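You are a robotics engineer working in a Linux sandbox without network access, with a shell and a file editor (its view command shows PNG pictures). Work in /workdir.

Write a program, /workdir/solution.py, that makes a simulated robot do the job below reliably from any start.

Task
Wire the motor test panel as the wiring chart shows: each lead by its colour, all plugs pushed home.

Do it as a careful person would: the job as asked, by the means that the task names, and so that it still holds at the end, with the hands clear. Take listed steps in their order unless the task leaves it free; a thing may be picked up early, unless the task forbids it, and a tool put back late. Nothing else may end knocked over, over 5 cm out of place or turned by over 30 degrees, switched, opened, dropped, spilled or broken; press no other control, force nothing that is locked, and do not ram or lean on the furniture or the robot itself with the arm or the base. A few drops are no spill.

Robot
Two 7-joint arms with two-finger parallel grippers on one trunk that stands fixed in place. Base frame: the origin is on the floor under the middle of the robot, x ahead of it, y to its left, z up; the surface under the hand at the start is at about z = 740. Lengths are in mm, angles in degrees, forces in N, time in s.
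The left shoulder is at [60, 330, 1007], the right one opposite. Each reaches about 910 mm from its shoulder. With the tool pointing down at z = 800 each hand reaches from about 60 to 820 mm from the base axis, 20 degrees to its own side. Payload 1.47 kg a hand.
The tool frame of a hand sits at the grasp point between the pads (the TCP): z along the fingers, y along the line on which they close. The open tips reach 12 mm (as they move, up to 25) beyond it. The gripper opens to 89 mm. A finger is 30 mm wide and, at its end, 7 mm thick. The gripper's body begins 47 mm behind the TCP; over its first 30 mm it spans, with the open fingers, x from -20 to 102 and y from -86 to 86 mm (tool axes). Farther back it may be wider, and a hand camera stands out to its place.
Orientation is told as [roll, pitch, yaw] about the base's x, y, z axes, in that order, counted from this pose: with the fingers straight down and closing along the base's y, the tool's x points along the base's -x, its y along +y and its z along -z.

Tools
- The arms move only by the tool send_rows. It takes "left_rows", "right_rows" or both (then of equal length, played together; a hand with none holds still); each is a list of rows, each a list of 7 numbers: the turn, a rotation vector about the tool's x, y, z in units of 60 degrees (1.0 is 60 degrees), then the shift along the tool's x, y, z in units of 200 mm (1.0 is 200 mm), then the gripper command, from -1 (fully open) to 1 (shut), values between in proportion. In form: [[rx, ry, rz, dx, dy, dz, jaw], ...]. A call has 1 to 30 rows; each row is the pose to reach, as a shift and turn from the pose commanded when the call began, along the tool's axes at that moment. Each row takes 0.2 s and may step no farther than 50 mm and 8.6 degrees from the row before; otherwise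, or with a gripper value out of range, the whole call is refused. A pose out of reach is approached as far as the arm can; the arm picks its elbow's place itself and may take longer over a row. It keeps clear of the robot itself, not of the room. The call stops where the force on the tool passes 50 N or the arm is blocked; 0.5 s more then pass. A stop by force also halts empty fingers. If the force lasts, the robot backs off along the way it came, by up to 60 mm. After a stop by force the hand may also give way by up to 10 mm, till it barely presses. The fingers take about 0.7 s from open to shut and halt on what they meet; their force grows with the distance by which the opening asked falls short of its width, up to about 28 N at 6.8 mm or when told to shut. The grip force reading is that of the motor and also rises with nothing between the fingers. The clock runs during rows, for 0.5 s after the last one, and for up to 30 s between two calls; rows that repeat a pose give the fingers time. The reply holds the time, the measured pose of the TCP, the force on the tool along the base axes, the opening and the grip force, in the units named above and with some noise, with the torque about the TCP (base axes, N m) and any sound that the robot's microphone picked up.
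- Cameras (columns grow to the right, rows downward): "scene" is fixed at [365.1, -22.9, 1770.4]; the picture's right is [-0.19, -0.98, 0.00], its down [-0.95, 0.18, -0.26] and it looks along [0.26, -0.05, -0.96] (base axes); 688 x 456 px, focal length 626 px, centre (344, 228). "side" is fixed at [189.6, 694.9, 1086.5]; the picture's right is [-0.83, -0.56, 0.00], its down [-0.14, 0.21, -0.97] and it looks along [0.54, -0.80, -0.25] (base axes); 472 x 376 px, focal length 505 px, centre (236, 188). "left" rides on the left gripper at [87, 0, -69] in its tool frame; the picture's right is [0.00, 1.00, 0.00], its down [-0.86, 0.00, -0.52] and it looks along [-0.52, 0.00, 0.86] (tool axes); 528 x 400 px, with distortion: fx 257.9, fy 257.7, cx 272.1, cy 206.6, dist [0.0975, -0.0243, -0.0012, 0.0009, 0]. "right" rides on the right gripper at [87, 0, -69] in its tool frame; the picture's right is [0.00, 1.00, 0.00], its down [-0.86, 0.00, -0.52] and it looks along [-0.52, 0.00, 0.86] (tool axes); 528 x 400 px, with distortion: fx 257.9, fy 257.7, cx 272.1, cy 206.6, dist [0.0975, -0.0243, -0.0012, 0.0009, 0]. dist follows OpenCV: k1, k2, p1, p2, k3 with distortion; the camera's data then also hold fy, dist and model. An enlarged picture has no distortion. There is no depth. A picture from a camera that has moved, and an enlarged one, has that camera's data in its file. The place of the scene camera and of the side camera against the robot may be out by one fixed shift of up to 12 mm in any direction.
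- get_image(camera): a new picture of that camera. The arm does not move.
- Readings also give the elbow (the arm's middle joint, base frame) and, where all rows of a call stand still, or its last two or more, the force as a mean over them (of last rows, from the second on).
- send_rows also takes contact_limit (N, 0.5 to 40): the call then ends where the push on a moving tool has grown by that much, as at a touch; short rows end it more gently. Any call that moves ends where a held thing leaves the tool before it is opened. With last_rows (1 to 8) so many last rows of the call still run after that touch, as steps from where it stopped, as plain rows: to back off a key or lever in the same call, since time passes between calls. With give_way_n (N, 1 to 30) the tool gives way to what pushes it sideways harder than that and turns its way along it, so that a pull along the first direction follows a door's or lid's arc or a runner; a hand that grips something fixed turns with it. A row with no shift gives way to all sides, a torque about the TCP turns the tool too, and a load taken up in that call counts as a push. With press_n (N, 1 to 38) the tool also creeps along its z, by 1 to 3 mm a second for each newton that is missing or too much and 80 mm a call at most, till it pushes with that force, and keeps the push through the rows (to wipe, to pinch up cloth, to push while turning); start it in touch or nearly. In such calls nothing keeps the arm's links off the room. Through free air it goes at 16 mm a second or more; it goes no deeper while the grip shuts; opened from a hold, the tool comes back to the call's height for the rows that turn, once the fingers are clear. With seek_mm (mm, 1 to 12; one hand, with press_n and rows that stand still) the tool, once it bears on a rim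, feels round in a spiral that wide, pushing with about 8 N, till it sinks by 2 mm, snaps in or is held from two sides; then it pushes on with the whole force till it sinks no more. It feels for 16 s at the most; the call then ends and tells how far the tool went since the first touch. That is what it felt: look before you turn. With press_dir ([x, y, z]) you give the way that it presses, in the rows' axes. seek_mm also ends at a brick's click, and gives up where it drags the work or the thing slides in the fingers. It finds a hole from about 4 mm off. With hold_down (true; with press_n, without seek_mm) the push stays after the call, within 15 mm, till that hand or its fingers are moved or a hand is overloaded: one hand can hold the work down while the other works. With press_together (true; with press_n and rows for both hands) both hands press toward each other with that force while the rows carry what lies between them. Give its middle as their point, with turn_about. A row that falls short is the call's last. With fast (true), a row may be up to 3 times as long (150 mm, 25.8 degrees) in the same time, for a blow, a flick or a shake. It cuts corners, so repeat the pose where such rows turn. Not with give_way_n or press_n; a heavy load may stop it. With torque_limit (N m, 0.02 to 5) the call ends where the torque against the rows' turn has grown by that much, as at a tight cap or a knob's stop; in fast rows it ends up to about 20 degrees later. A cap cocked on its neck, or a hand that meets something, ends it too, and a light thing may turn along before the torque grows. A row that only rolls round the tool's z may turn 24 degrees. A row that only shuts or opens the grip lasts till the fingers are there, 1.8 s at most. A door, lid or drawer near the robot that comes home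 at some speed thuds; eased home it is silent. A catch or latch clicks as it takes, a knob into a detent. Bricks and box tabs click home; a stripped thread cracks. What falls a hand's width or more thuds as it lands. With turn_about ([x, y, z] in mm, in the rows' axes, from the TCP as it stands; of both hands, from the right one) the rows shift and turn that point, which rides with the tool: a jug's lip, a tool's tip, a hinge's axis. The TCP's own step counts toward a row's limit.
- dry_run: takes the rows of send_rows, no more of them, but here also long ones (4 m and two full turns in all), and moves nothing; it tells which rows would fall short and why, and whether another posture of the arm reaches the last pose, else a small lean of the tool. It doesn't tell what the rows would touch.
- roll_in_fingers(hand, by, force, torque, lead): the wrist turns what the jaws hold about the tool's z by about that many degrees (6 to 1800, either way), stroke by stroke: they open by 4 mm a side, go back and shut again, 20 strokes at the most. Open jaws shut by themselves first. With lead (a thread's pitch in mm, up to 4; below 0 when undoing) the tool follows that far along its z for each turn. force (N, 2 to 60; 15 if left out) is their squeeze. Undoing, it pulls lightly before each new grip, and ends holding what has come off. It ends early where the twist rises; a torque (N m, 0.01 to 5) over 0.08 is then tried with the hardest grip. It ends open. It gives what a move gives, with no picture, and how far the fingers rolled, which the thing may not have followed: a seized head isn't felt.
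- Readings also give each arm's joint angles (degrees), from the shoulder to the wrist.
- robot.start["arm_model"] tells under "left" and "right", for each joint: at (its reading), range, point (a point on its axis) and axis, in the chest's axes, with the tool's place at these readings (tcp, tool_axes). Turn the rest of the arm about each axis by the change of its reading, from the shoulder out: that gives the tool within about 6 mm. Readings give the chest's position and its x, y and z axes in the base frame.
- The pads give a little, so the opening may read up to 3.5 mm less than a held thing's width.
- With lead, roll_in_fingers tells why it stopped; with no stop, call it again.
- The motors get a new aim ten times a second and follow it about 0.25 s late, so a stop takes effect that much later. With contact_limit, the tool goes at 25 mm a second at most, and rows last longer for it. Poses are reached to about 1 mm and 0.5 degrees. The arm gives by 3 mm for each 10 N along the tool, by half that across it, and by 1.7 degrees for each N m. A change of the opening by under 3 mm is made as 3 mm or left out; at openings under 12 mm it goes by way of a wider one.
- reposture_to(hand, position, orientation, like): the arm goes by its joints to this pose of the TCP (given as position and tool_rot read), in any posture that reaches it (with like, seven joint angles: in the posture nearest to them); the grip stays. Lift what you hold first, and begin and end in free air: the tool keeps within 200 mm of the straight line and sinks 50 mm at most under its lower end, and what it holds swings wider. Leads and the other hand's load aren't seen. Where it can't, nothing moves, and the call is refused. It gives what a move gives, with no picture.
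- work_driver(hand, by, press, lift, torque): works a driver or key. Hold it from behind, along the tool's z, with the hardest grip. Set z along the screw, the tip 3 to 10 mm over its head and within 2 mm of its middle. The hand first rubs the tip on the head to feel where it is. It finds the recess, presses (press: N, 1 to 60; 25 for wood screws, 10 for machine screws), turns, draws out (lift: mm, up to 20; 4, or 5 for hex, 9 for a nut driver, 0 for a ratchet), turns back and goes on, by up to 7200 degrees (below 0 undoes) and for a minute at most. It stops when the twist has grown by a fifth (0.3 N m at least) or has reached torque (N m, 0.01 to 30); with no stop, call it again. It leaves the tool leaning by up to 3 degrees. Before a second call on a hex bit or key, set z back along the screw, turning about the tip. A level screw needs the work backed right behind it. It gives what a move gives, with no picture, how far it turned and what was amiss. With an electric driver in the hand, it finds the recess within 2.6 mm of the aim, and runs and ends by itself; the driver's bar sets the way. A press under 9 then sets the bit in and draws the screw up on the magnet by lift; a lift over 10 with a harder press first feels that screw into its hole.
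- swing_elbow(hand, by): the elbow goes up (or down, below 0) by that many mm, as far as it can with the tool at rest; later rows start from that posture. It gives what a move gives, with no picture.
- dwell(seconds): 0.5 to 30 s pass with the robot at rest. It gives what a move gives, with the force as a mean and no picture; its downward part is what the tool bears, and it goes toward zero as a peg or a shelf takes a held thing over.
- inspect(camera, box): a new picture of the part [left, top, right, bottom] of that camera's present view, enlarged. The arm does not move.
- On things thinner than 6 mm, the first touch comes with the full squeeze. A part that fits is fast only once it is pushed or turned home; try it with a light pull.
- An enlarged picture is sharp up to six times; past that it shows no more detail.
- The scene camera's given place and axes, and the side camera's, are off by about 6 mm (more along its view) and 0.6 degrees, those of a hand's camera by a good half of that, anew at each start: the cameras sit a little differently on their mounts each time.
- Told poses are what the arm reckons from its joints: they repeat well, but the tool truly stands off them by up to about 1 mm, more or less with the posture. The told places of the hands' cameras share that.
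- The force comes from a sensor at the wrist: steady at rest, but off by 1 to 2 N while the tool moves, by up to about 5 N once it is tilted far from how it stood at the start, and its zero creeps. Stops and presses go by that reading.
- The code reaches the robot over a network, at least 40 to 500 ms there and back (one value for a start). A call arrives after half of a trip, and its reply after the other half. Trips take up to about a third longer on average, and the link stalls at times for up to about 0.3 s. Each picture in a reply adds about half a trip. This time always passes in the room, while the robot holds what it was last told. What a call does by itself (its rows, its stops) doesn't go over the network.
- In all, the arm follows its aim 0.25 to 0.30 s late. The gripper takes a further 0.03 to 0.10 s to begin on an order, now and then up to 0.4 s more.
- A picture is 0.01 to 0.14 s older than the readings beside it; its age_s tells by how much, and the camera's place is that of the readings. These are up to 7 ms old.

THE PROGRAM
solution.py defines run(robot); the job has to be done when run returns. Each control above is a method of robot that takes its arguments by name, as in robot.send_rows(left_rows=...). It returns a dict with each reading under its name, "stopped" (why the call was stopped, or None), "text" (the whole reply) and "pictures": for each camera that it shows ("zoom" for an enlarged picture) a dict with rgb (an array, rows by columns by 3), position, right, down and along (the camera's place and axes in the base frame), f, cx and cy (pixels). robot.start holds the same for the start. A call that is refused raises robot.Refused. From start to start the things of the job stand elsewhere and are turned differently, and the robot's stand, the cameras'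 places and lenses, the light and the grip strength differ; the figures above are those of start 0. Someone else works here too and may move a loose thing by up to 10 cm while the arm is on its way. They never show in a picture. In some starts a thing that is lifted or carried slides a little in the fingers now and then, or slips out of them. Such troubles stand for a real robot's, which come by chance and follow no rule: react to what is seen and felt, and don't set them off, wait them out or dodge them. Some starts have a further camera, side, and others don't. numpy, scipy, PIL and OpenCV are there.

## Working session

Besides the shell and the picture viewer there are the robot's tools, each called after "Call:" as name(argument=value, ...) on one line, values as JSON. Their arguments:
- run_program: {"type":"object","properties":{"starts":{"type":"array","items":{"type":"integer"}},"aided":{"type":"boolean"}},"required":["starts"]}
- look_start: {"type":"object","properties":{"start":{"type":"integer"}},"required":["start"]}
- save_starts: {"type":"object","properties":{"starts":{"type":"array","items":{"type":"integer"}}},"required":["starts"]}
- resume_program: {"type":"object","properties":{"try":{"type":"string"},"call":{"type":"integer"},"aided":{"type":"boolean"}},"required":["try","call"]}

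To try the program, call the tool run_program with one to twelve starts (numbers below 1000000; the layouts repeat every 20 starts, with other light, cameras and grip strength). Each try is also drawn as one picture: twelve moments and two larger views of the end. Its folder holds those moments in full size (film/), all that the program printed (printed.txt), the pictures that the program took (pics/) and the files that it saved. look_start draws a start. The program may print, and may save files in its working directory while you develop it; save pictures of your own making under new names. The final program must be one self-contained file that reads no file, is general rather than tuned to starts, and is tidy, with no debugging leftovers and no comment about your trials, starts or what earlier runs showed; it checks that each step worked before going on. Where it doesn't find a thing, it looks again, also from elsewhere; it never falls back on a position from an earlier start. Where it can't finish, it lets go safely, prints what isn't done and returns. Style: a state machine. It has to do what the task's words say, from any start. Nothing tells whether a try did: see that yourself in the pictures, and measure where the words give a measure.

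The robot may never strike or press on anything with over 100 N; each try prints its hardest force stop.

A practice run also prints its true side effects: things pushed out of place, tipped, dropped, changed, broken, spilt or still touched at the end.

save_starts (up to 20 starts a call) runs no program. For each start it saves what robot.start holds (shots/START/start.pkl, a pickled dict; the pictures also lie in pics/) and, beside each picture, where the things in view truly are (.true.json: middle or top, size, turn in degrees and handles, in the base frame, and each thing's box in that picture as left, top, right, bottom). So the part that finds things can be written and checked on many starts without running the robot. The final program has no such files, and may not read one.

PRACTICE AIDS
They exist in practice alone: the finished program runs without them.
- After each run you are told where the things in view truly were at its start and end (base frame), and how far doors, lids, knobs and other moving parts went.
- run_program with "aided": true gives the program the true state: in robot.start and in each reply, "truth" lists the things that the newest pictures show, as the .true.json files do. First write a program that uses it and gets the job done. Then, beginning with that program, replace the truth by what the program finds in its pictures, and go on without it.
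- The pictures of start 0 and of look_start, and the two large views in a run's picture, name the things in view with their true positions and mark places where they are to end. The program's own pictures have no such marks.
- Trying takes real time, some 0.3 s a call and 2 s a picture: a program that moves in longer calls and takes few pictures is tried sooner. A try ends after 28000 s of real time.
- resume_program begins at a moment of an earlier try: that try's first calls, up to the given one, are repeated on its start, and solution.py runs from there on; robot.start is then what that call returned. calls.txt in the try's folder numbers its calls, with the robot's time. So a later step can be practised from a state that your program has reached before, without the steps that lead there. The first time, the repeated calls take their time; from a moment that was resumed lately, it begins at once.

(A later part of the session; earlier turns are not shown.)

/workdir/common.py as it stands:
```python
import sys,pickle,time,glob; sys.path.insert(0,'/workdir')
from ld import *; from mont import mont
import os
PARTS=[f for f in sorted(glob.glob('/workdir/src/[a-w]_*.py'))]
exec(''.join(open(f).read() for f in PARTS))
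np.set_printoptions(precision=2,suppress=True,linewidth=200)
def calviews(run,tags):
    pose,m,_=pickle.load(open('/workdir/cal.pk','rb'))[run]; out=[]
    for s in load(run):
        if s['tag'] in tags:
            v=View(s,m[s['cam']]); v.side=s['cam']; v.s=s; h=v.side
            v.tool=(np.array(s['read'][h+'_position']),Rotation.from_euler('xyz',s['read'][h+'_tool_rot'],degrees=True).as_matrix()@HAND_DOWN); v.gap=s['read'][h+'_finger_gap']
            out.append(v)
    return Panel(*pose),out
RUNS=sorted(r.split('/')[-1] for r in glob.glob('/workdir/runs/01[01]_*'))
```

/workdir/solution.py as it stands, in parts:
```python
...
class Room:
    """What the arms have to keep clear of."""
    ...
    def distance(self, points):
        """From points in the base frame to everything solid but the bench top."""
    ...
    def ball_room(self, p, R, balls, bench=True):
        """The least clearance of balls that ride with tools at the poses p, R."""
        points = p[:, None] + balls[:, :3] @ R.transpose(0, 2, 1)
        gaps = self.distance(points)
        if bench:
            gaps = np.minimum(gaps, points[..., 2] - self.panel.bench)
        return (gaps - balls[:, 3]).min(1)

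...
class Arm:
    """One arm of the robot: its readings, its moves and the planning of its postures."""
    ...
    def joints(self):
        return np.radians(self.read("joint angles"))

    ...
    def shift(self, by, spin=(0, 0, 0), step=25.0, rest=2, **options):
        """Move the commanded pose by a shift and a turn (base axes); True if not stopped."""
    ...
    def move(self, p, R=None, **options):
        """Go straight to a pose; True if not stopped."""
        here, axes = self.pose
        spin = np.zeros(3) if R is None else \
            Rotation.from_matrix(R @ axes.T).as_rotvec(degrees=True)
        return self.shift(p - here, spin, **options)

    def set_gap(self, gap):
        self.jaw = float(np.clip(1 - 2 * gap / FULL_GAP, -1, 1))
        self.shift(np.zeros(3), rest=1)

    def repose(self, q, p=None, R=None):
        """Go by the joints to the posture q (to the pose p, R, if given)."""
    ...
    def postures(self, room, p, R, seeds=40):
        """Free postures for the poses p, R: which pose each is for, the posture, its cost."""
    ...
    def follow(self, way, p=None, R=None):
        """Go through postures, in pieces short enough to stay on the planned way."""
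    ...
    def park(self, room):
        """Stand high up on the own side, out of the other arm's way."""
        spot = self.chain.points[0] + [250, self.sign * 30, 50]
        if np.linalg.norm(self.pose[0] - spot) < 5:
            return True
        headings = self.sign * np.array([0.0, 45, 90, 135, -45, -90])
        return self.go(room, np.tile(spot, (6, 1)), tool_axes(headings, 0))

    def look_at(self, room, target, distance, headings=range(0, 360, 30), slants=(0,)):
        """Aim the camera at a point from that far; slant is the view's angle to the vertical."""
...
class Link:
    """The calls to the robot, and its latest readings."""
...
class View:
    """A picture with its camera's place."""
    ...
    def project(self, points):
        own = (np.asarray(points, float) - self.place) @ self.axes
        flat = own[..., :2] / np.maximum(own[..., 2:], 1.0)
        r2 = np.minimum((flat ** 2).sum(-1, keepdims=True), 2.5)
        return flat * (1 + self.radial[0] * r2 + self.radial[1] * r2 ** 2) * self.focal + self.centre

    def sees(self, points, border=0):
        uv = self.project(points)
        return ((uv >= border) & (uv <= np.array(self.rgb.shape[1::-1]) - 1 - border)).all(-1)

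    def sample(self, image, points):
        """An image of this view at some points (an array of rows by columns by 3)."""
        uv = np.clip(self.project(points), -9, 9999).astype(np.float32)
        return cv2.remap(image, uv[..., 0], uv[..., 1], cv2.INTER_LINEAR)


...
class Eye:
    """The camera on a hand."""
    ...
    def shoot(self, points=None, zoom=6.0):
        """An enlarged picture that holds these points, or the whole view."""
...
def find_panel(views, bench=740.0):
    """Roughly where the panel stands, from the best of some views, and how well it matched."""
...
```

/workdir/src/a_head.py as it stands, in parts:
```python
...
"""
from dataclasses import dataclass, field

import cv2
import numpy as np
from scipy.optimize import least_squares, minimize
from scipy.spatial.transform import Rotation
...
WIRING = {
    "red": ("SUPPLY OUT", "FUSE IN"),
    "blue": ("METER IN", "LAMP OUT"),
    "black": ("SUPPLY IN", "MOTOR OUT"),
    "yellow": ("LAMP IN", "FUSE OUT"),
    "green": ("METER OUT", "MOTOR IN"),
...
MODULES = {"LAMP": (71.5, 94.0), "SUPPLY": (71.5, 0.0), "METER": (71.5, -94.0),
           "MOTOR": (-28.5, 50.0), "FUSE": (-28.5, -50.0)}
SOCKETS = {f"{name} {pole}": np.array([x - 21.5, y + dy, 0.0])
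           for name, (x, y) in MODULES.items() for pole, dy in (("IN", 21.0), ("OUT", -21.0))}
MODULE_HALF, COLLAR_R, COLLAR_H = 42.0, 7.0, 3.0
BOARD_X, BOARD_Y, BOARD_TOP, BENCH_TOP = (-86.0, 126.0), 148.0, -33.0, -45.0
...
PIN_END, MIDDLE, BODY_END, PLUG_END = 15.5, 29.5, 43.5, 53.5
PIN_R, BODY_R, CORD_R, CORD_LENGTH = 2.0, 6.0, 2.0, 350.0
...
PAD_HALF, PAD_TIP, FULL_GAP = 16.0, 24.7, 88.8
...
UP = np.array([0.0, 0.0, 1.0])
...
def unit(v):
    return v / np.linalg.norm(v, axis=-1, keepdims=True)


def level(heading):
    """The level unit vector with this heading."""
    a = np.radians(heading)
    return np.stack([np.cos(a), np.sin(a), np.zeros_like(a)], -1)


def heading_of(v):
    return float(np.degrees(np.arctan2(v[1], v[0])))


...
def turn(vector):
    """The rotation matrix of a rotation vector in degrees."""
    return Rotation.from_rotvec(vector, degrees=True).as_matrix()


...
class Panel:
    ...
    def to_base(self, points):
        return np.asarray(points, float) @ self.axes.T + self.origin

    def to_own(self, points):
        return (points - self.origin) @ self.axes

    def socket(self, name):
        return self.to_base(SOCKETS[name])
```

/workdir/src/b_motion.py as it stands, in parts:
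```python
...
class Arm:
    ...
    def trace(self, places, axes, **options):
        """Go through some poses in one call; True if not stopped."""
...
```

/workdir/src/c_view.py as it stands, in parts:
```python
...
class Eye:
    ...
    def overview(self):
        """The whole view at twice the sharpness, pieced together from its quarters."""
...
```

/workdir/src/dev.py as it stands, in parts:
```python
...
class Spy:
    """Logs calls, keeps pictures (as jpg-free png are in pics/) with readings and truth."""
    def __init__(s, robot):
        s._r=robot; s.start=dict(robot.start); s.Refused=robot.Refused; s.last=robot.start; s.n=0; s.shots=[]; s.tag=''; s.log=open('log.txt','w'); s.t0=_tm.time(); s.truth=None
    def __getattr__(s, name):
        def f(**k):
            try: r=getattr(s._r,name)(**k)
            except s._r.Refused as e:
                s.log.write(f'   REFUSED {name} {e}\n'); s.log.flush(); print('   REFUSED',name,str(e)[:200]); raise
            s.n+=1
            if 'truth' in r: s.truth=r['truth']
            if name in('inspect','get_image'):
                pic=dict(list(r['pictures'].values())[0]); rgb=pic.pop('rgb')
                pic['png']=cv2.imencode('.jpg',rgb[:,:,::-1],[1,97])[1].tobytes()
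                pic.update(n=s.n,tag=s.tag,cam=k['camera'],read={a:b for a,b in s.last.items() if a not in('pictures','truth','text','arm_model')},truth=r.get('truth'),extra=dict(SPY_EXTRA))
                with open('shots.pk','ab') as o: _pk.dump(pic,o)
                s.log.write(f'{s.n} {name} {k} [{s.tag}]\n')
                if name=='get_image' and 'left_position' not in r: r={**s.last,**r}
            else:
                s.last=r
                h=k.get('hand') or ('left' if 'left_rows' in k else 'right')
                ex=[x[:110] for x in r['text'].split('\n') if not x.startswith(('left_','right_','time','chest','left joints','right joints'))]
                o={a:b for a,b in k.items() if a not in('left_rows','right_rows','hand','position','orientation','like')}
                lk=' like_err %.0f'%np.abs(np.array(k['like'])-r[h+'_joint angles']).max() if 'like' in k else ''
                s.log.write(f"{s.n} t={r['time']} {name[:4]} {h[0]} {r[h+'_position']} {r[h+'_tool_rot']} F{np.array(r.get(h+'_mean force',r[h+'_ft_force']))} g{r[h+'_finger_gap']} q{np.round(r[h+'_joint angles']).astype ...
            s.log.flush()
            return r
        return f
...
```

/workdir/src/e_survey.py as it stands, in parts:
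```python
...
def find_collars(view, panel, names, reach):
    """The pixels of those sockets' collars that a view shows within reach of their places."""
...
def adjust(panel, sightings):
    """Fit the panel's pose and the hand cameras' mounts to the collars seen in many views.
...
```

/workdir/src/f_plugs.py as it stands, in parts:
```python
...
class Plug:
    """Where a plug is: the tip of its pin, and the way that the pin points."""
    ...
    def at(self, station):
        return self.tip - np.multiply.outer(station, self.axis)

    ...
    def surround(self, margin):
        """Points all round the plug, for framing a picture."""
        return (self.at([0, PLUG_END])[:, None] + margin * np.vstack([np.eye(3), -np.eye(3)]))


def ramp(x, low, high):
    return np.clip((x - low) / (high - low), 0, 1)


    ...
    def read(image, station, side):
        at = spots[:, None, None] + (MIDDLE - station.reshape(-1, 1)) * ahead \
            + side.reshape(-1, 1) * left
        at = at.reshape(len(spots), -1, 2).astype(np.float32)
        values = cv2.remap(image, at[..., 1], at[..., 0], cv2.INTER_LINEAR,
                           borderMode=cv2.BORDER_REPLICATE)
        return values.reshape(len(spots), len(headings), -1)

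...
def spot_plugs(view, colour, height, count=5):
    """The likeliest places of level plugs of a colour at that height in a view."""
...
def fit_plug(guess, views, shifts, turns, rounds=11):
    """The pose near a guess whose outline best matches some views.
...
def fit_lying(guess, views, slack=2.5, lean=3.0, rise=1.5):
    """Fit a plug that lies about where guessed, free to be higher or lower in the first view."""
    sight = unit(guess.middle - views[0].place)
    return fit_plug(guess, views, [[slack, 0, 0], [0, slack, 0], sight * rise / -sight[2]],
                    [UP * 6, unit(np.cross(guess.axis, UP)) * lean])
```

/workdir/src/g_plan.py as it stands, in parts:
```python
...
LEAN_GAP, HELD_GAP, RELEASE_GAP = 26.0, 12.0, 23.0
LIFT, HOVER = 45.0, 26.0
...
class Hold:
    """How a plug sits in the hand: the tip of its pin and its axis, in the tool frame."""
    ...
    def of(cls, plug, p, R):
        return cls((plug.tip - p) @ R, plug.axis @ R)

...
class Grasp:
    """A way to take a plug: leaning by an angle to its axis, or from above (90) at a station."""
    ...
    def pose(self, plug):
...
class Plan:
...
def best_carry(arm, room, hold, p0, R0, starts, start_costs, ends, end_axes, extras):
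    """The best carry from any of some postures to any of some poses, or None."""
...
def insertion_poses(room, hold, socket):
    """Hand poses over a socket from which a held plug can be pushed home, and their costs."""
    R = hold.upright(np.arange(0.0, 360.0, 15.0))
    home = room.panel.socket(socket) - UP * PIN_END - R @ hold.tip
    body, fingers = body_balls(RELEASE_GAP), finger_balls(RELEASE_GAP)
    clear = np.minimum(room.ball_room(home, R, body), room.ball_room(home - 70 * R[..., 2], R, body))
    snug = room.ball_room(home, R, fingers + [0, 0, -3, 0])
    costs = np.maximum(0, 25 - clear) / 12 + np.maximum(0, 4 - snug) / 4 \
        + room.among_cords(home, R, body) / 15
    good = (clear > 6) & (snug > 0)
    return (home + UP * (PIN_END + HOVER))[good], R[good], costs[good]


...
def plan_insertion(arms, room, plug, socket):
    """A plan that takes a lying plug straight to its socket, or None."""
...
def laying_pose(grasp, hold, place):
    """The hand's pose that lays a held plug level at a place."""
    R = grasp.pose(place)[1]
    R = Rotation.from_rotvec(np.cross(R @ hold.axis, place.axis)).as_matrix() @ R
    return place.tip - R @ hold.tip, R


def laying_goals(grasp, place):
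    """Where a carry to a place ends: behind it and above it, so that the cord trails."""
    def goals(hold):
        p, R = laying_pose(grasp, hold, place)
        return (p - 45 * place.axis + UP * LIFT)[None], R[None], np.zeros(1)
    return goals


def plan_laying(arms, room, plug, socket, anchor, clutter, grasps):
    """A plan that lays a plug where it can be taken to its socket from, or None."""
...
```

```bash
cd /workdir && python3 - <<'E'
s=open('src/g_plan.py').read()
s=s.replace('snug = room.ball_room(home, R, fingers + [0, 0, -3, 0])','snug = room.ball_room(home, R, fingers)').replace('(snug > 0)','(snug > 0.5)')
open('src/g_plan.py','w').write(s)
s=open('src/e_survey.py').read()
s+='''def sight_socket(view, panel, name, empty):
    """Where a socket is as this view has it, from the empty sockets' collars; and how many."""
    found = find_collars(view, panel, empty, 7)
    socket, spread = panel.socket(name), np.array([1.5, 1.5, 1.2, 0.3, 0.3, 0.3])
    if not found:
        return socket, 0
    arms = np.array([panel.socket(other) for other in found]) - UP * COLLAR_H / 2 - socket
    scale = np.linalg.norm(socket + arms - view.place, axis=1, keepdims=True) / view.focal

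    def misfits(x):
        seen = view.project(socket + x[:3] + arms @ turn(x[3:]).T) - list(found.values())
        return np.concatenate([(seen * scale).ravel() / 0.12, x / spread])

    x = least_squares(misfits, np.zeros(6), loss="soft_l1", f_scale=1.5, x_scale=spread).x
    return socket + x[:3], len(found)


'''
open('src/e_survey.py','w').write(s)
s=open('src/f_plugs.py').read()
s+='''def rest_on_panel(plug, panel):
    """A plug spotted at the bench's level, moved along the line of sight onto what bears it."""
    eye = plug.views[0].place
    for top in (-COLLAR_H, BOARD_TOP):
        middle = eye + (plug.middle - eye) * (panel.origin[2] + top + BODY_R - eye[2]) \\
            / (plug.middle[2] - eye[2])
        if panel.top_at(middle) >= top:
            return Plug(plug.colour, middle + MIDDLE * plug.axis, plug.axis, plug.score, plug.views)
    return plug


def clutter_map(views):
    """A function that tells how much lies on the bench at some points, from 0 to 1."""
    images = []
    for view in views:
        light = np.log(cv2.GaussianBlur(view.rgb, (0, 0), 1.2).astype(np.float32) + 8)
        bench = np.log(cv2.medianBlur(view.rgb, 41).astype(np.float32) + 8)
        tint = np.ptp(light - np.median(light[::9, ::9], axis=(0, 1)), axis=-1)
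        marks = np.maximum(ramp(tint, 0.15, 0.3), ramp(np.abs(light - bench).max(-1), 0.15, 0.3))
        images.append(cv2.dilate(marks, np.ones((17, 17))))

    def clutter(points):
        seen = [np.where(view.sees(points, 12), view.sample(image, points), np.nan)
                for view, image in zip(views, images)]
        return np.nan_to_num(np.fmin.reduce(seen), nan=0.3)

    return clutter


'''
open('src/f_plugs.py','w').write(s)
s=open('src/a_head.py').read()
s=s.replace('''        return self.to_base(SOCKETS[name])
''','''        return self.to_base(SOCKETS[name])

    def top_at(self, point):
        """The height of the surface under a point, in the panel's frame."""
        x, y, _ = self.to_own(point)
        if any(max(abs(x - mx), abs(y - my)) < MODULE_HALF for mx, my in MODULES.values()):
            return -COLLAR_H
        return BOARD_TOP if BOARD_X[0] < x < BOARD_X[1] and abs(y) < BOARD_Y else BENCH_TOP
''')
s=s.replace('from dataclasses import dataclass, field\n','from dataclasses import dataclass, field\nfrom enum import Enum, auto\n').replace('least_squares, minimize','least_squares')
open('src/a_head.py','w').write(s)
E
cat > src/h_job.py <<'E'
# ---------------------------------------------------------------- the job

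class State(Enum):
    SURVEY = auto()
    CHOOSE = auto()
    FIND = auto()
    PLAN = auto()
    TAKE = auto()
    LAY = auto()
    CARRY = auto()
    ENTER = auto()
    PUSH = auto()
    RELEASE = auto()
    FINISH = auto()
    DONE = auto()


LOOKOUTS = [(-100, -250), (-100, 250), (-190, 0), (70, -330), (70, 330), (-10, 0),
            (-200, -380), (-200, 380)]
PLUG_SEEN = 0.55


def note(*words):  # DEV
    print(*words)  # DEV


class Job:
    """The state machine: each state is a method that gives the next state."""

    def __init__(self, robot):
        self.link = Link(robot)
        self.arms = [Arm(self.link, "left"), Arm(self.link, "right")]
        self.arms[0].other, self.arms[1].other = self.arms[::-1]
        self.eyes = {arm: Eye(arm) for arm in self.arms}
        self.panel = self.room = None
        self.filled = {}  # socket: the colour plugged into it
        self.whereabouts = {}  # colour: where a loose plug of it was last seen
        self.rounds = dict.fromkeys(WIRING, 0)
        self.colour = self.socket = self.plug = self.plan = self.hold = self.arm = None
        self.overviews, self.tries, self.shun_leaning = [], 0, False
        self.hole = self.idle_force = None

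    def run(self):
        state = State.SURVEY
        while state is not State.DONE:
            self.link.robot.tag = state.name; note(f"-- {self.link.last['time']:.0f}s #{self.link.robot.n} {state.name} {self.colour} {self.socket}")  # DEV
            state = getattr(self, state.name.lower())()

    # Helpers

    def use(self, arm):
        """Let one arm work while the other stands aside."""
        arm.other.park(self.room)
        self.arm = arm
        return self.eyes[arm]

    def open_sockets(self, colour):
        return [name for name in WIRING[colour] if name not in self.filled]

    def anchor(self):
        """Where the cord of the present lead is held by its other plug, if that is in."""
        for name in WIRING[self.colour]:
            if name in self.filled:
                return self.panel.socket(name) + UP * (PLUG_END - PIN_END)
        return None

    def look_over(self, spot, headings=range(0, 360, 30)):
        """A wide view of the bench about a spot, or None."""
        for arm in self.arms if spot[1] > 0 else self.arms[::-1]:
            eye = self.use(arm)
            if arm.look_at(self.room, spot, 345, headings, (0, 12, 25)):
                if arm.gap < 80:
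                    arm.set_gap(FULL_GAP)
                return eye.overview()
        return None

    def uneven(self, plug):
        return self.room.distance(plug.at([0, MIDDLE, PLUG_END])).min() < 9

    def examine(self, guess):
        """A closer look at a spotted plug from where the arm stands."""
        guess = rest_on_panel(guess, self.panel)
        view = self.eyes[self.arm].shoot(guess.surround(22))
        loose = self.uneven(guess)
        return fit_lying(guess, [view], 3, 14 if loose else 3, 6 if loose else 1)

    def loose_plugs(self, view):
        """The loose plugs of the present colour in a wide view."""
        plugs, wanted = [], len(self.open_sockets(self.colour))
        for guess in spot_plugs(view, self.colour, self.panel.bench + BODY_R, 6):
            if len(plugs) == wanted or guess.score < 0.35:
                break
            plug = self.examine(guess)
            note(f"   spot {guess.score:.2f} fit {plug.score:.2f}", dev_plug(self, plug))  # DEV
            if plug.score > PLUG_SEEN and \
                    all(np.linalg.norm(plug.middle - other.middle) > 8 for other in plugs):
                plugs.append(plug)
        return plugs

    def holding(self):
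        return 9.5 < self.arm.gap < 14.5

    def see_hold(self, slack):
        """Measure how the plug sits in the hand; False if it isn't seen there."""
        p, R = self.arm.pose
        guess = self.hold.plug(self.colour, p, R)
        view = self.eyes[self.arm].shoot(guess.surround(12))
        for scale in (slack, 3 * slack):
            plug = fit_plug(guess, [view], R.T * [[1.5 * scale], [1.0], [1.5 * scale]],
                            [R[:, 1] * 4 * scale, np.cross(R[:, 1], guess.axis) * 1.2], 13)
            if plug.score > 0.4:
                break
        hold = Hold.of(plug, p, R)
        note(f"   hold {plug.score:.2f} tip {hold.tip} angle {np.degrees(np.arctan2(hold.axis[0], hold.axis[2])):.1f} side {np.degrees(hold.axis[1]):.1f}", dev_plug(self, plug))  # DEV
        if plug.score > 0.4:
            self.hold = hold
        return plug.score > 0.4

    def tip(self):
        p, R = self.arm.pose
        return p + R @ self.hold.tip

    def travel(self, way):
        """Carry along a way, feeling for snags; False if it was cut short."""
        arm = self.arm
        for k in range(1, len(way.places), 4):
            part = slice(k, k + 4)
            p, R, q = way.places[part][-1], way.axes[part][-1], way.postures[part][-1]
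            free = arm.trace(way.places[part], way.axes[part], contact_limit=7)
            if not free or not self.holding():
                note("   travel stopped", k, self.link.last["stopped"], arm.gap)  # DEV
                return False
            if np.abs(arm.joints - q).max() > 0.25 or np.linalg.norm(arm.pose[0] - p) > 6:
                note("   posture off by", np.degrees(np.abs(arm.joints - q).max()).round(), np.linalg.norm(arm.pose[0] - p).round())  # DEV
                arm.repose(q, p, R)
        return self.holding()

    def carry_to(self, goals):
        """Plan the carry anew for the plug as it sits, and make it."""
        arm = self.arm
        way = best_carry(arm, self.room, self.hold, *arm.pose, arm.joints[None], np.zeros(1),
                         *goals(self.hold))
        note("   carry", way and f"cost {way.cost:.1f} to heading {heading_of(way.axes[-1][:, 1]) + 90:.0f} top {way.places[:, 2].max():.0f}")  # DEV
        return way is not None and self.travel(way)

    def let_go(self):
        """Set down whatever the hand holds, open it and draw back."""
        arm = self.arm
        if self.holding():
            arm.shift(-UP * max(self.tip()[2] - self.panel.bench, 1), step=4, contact_limit=2.5)
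        arm.set_gap(LEAN_GAP)
        arm.shift(-30 * arm.pose[1][:, 2] + 15 * UP, contact_limit=8)
        arm.shift(60 * UP, contact_limit=8)
        return State.FIND

    # States

    def survey(self):
        """Find the panel, and with it how the hand cameras sit."""
        self.panel, score = find_panel([View(p) for p in self.link.last["pictures"].values()])
        self.room, sightings = Room(self.panel), []
        corners = self.panel.to_base([[x, y, 0] for x in (-70, 70) for y in (-135, 135)])
        for arm in self.arms:
            eye = self.use(arm)
            for headings, slants in (((60, 90, 120), (0, 10, 25)), ((150, 180, 210), (50, 40)),
                                     ((-120, -90, -60), (0, 10, 25)), ((0, 30, -30), (-25, -15))):
                if arm.look_at(self.room, self.panel.origin, 270, arm.sign * np.array(headings), slants):
                    view = eye.shoot(corners)
                    sightings.append((view, find_collars(view, self.panel, SOCKETS, 20)))
        self.panel, mounts, misfit = adjust(self.panel, [s for s in sightings if len(s[1]) > 3])
        note("   panel", self.panel.pose, mounts, round(misfit, 2), [len(s[1]) for s in sightings])  # DEV
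        for arm in self.arms:
            arm.mount = mounts[arm.side]
        self.room = Room(self.panel)
        for spot in LOOKOUTS[:2]:
            view = self.look_over(self.panel.to_base([*spot, BENCH_TOP]))
            for colour in WIRING if view else ():
                for plug in spot_plugs(view, colour, self.panel.bench + BODY_R, 1):
                    if plug.score > getattr(self.whereabouts.get(colour), "score", 0.45):
                        self.whereabouts[colour] = plug
        return State.CHOOSE

    def choose(self):
        """Take up the next socket: the present lead's other one, or a new lead's first."""
        colours = [c for c in WIRING if self.open_sockets(c) and self.rounds[c] < 2]
        if not colours:
            return State.FINISH
        self.colour = min(colours, key=lambda c: (self.rounds[c], len(self.open_sockets(c))))
        self.socket = self.open_sockets(self.colour)[0]
        self.tries, self.shun_leaning = 0, False
        return State.FIND

    def find(self):
        """Look for the lead's loose plugs, first where one was last seen."""
        self.tries += 1
        spots = [self.panel.to_base([x, y, BENCH_TOP]) for x, y in LOOKOUTS]
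        if self.colour in self.whereabouts:
            last = self.whereabouts[self.colour].middle
            anchor = self.anchor()
            if anchor is not None:
                last = anchor + (last - anchor) * min(1, 230 / np.linalg.norm(last - anchor))
            spots.sort(key=lambda spot: np.linalg.norm(spot - last))
            spots.insert(0, np.array([*last[:2], self.panel.bench]))
        self.overviews = []
        for spot in spots if self.tries <= 7 else ():
            view = self.look_over(spot)
            self.overviews += [view] if view else []
            self.plugs = self.loose_plugs(view) if view else []
            if self.plugs:
                return State.PLAN
        self.rounds[self.colour] += 1
        return State.CHOOSE

    def plan(self):
        pass

E
python3 - <<'E'
s=open('/workdir/src/h_job.py').read()
s=s.replace('self.plug = self.plan = self.hold','self.plug = self.course = self.hold').replace('self.overviews, self.tries, self.shun_leaning = [], 0, False','self.overviews, self.plugs, self.tries, self.shun_leaning = [], [], 0, False')
s=s[:s.index('    def plan(self):')]+'''    def plan(self):
        """Choose a plug, an arm and a grasp: straight to the socket, or to a better place."""
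        options = [(plan_insertion(self.arms, self.room, plug, self.socket), plug)
                   for plug in self.plugs if not self.shun_leaning]
        options = [(plan, plug) for plan, plug in options if plan]
        if not options or min(plan.way.cost for plan, _ in options) > 7:
            clutter = clutter_map(self.overviews)
            grasps = [Grasp(90, station, flipped, gap) for gap in (LEAN_GAP, 19)
                      for station in (MIDDLE, 38, 20, 48, 10) for flipped in (False, True)]
            for plug in self.plugs:
                plan = plan_laying(self.arms, self.room, plug, self.socket, self.anchor(),
                                   clutter, grasps)
                if plan:
                    plan.way.cost += 4
                    options.append((plan, plug))
        if not options:
            return State.FIND
        self.course, self.plug = min(options, key=lambda option: option[0].way.cost)
        for other in self.plugs:
            if other is not self.plug or len(self.plugs) == 1:
                self.whereabouts[self.colour] = other
        c = self.course; note("   plan", c.arm.side, c.grasp, f"cost {c.way.cost:.1f}", self.plug.middle, round(heading_of(self.plug.axis)), "->", c.place and (c.place.middle, round(heading_of(c.place.axis))))  # DEV
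        return State.TAKE

    def take(self):
        """Go over the plug, look again, go down on it, grip it and lift it."""
        arm, grasp, way = self.course.arm, self.course.grasp, self.course.way
        eye = self.use(arm)
        arm.set_gap(grasp.gap)
        _, route = arm.route(self.room, way.postures[:1], np.zeros(1))
        if not route or not arm.follow(route, way.places[0], way.axes[0]):
            note("   no route")  # DEV
            return State.FIND
        loose = self.uneven(self.plug)
        plug = fit_lying(self.plug, [eye.shoot(self.plug.surround(18))], 3, 8 if loose else 3,
                         4 if loose else 0.8)
        note(f"   refit {plug.score:.2f} moved {plug.middle - self.plug.middle}", dev_plug(self, plug))  # DEV
        if plug.score < PLUG_SEEN - 0.1:
            return State.FIND
        p, R = grasp.pose(plug)
        arm.move(p + UP * 22, R)
        clear = arm.move(p + UP * 6, R, contact_limit=4, step=4, rest=0)
        touched = not clear or not arm.move(p - UP * (3 if grasp.leaning else 0), R, step=1,
                                            contact_limit=3, rest=0)
        short = arm.pose[0][2] - p[2]
        note(f"   down: touched {touched} short {short:.1f} off {arm.pose[0] - p}")  # DEV
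        if touched:
            arm.shift(UP * 0.8)
        if short < (2.2 if grasp.leaning else 3):
            arm.set_gap(0)
            note("   gap", arm.gap)  # DEV
            self.hold = Hold.of(plug, *arm.pose)
            self.hold.tip[1] = self.hold.axis[1] = 0
            if 10.3 < arm.gap < (12.9 if grasp.leaning else 14) and \\
                    arm.shift(UP * LIFT, step=5, contact_limit=7) and self.holding():
                self.see_hold(1.0)
                return State.LAY if self.course.place else State.CARRY
        self.shun_leaning = grasp.leaning
        return self.let_go()

    def lay(self):
        """Lay the held plug out at the chosen place."""
        arm, place, grasp = self.arm, self.course.place, self.course.grasp
        if not self.carry_to(laying_goals(grasp, place)):
            return self.let_go()
        p, R = laying_pose(grasp, self.hold, place)
        if arm.move(p + UP * 7, R, step=5, contact_limit=5, rest=0):
            arm.move(p - UP * 2, R, step=1.5, contact_limit=2.5, rest=0)
        arm.set_gap(LEAN_GAP)
        arm.shift(UP * 70)
        self.shun_leaning = False
        self.whereabouts[self.colour] = place
        plug = fit_lying(place, [self.eyes[arm].shoot(place.surround(22))], 4, 3, 0.8)
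        note(f"   laid {plug.score:.2f} moved {plug.middle - place.middle}", dev_plug(self, plug))  # DEV
        self.tries += 1
        if plug.score < PLUG_SEEN or self.tries > 7:
            return State.FIND
        self.plugs = [plug]
        return State.PLAN

    def carry(self):
        """Swing the held plug upright and bring it over its socket."""
        if not self.carry_to(lambda hold: insertion_poses(self.room, hold, self.socket)):
            return self.let_go()
        return State.ENTER

    def aim(self):
        """Measure plug and socket from one place, and stand the plug just over the hole."""
        arm = self.arm
        self.see_hold(0.6)
        empty = [name for name in SOCKETS if name not in self.filled
                 and np.linalg.norm(SOCKETS[name] - SOCKETS[self.socket]) < 125]
        frame = np.array([self.panel.socket(name) for name in empty])[:, None] \\
            + 16 * level(np.arange(0.0, 360.0, 90.0))
        self.hole, count = sight_socket(self.eyes[arm].shoot(frame), self.panel, self.socket, empty)
        note(f"   hole from {count}: {self.hole - self.panel.socket(self.socket)}")  # DEV
        R = arm.pose[1]
        R = Rotation.from_rotvec(np.cross(R @ self.hold.axis, -UP)).as_matrix() @ R
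        arm.move(self.hole + UP * 10 - R @ self.hold.tip, R, step=8)
        return R

    def enter(self):
        """Feel the pin into the hole: where aimed, else at points round about."""
        arm, R = self.arm, self.aim()
        out, side = unit(R[:, 0] * [1, 1, 0]), R[:, 1]
        probes = [(0, 0), (1.7, 0), (-1.7, 0), (0.9, 1.5), (-0.9, -1.5), (-0.9, 1.5), (0.9, -1.5),
                  (3.3, 0), (-3.3, 0), (2.6, 1.5), (-2.6, -1.5), (2.6, -1.5), (-2.6, 1.5),
                  (0, 3), (0, -3)]
        for a, b in probes:
            target = self.hole + a * out + b * side
            for _ in range(3):
                arm.shift(target + UP * 4 - self.tip(), step=4)
                if np.linalg.norm((target - self.tip())[:2]) < 0.4:
                    break
            self.idle_force = arm.force
            arm.shift(-UP * 7, step=1.4, contact_limit=4)
            for _ in range(4):
                force = arm.force - self.idle_force
                note(f"   probe {a} {b}: at {self.tip() - self.hole} F {force}")  # DEV
                if self.hole[2] - self.tip()[2] > 4.6:
                    return State.PUSH
                if force[2] > 7:
                    break
                arm.shift([*0.3 * force[:2], -np.clip((8.5 - force[2]) * 0.7, 1, 3)], step=4)
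            self.eyes[arm].shoot(self.hole + 14 * np.vstack([np.eye(3), -np.eye(3)]))  # DEV
            self.unload()
            if not self.holding():
                break
        return self.let_go()

    def unload(self):
        """Ease off till the hand hardly presses any more."""
        for _ in range(5):
            force = self.arm.force - self.idle_force
            if np.linalg.norm(force) < 3:
                break
            self.arm.shift(force * [0.25, 0.25, 0.45], step=6)

    def push(self):
        """Push the plug home, yielding sideways so that the pin doesn't jam."""
        arm, self.link.heard = self.arm, ""
        for _ in range(40):
            force, depth = arm.force - self.idle_force, self.hole[2] - self.tip()[2]
            note(f"   push {depth:.1f} F {force} {self.link.heard}")  # DEV
            if "snap" in self.link.heard or force[2] > 40 or depth > PIN_END + 3:
                break
            arm.shift([*0.35 * force[:2], -2.2])
        self.snapped = "snap" in self.link.heard
        return State.RELEASE

    def release(self):
        """Let go of the plug, draw back and see that it stands home."""
        arm = self.arm
        self.unload()
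        arm.set_gap(RELEASE_GAP)
        back = -arm.pose[1][:, 2]
        free = arm.shift(45 * back, step=5, contact_limit=5)
        socket = self.hole
        guess = Plug(self.colour, socket - UP * PIN_END, -UP)
        self.eyes[arm].shoot(guess.surround(20))
        free = free and arm.shift(40 * back + 70 * UP, step=5, contact_limit=5)
        note(f"   snapped {self.snapped} free {free}", dev_plug(self, guess))  # DEV
        self.link.robot.get_image(camera="scene")  # DEV
        if not self.snapped:
            return State.FINISH
        self.filled[self.socket] = self.colour
        self.room = Room(self.panel, self.filled)
        return State.CHOOSE

    def finish(self):
        """Take the hands clear and say what isn't done."""
        for arm in self.arms:
            arm.park(self.room)
        for colour in WIRING:
            for name in self.open_sockets(colour):
                print(f"Not done: the {colour} lead is not plugged into {name}.")
        return State.DONE


def run(robot):
    robot = Spy(robot)  # DEV
    Job(robot).run()
'''
open('/workdir/src/h_job.py','w').write(s)
s=open('/workdir/src/dev.py').read()
s+='''
def dev_plug(job,p):
    T=job.link.robot.truth
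    s=f'at {p.at(26.5)} h{heading_of(p.axis):.0f} p{np.degrees(np.arcsin(p.axis[2])):.0f}'
    T=[t for t in T or [] if t['name']==p.colour+' plug']
    if not T: return s
    t=min(T,key=lambda t:np.linalg.norm(p.at(26.5)-t['centre']))
    return s+f" err {p.at(26.5)-t['centre']} tilt {t.get('tilt')}"
'''
open('/workdir/src/dev.py','w').write(s)
E
cat > mk.sh <<'E'
cd /workdir; cat src/[a-c]_*.py src/d_*.py src/[e-w]_*.py src/dev.py > solution.py; python3 -c "import solution"
E
sed -i "s#src/\[a-w\]_\*.py#src/[a-w]_*.py#" common.py; sh mk.sh; wc -l solution.py
```

```text
1614 solution.py
```

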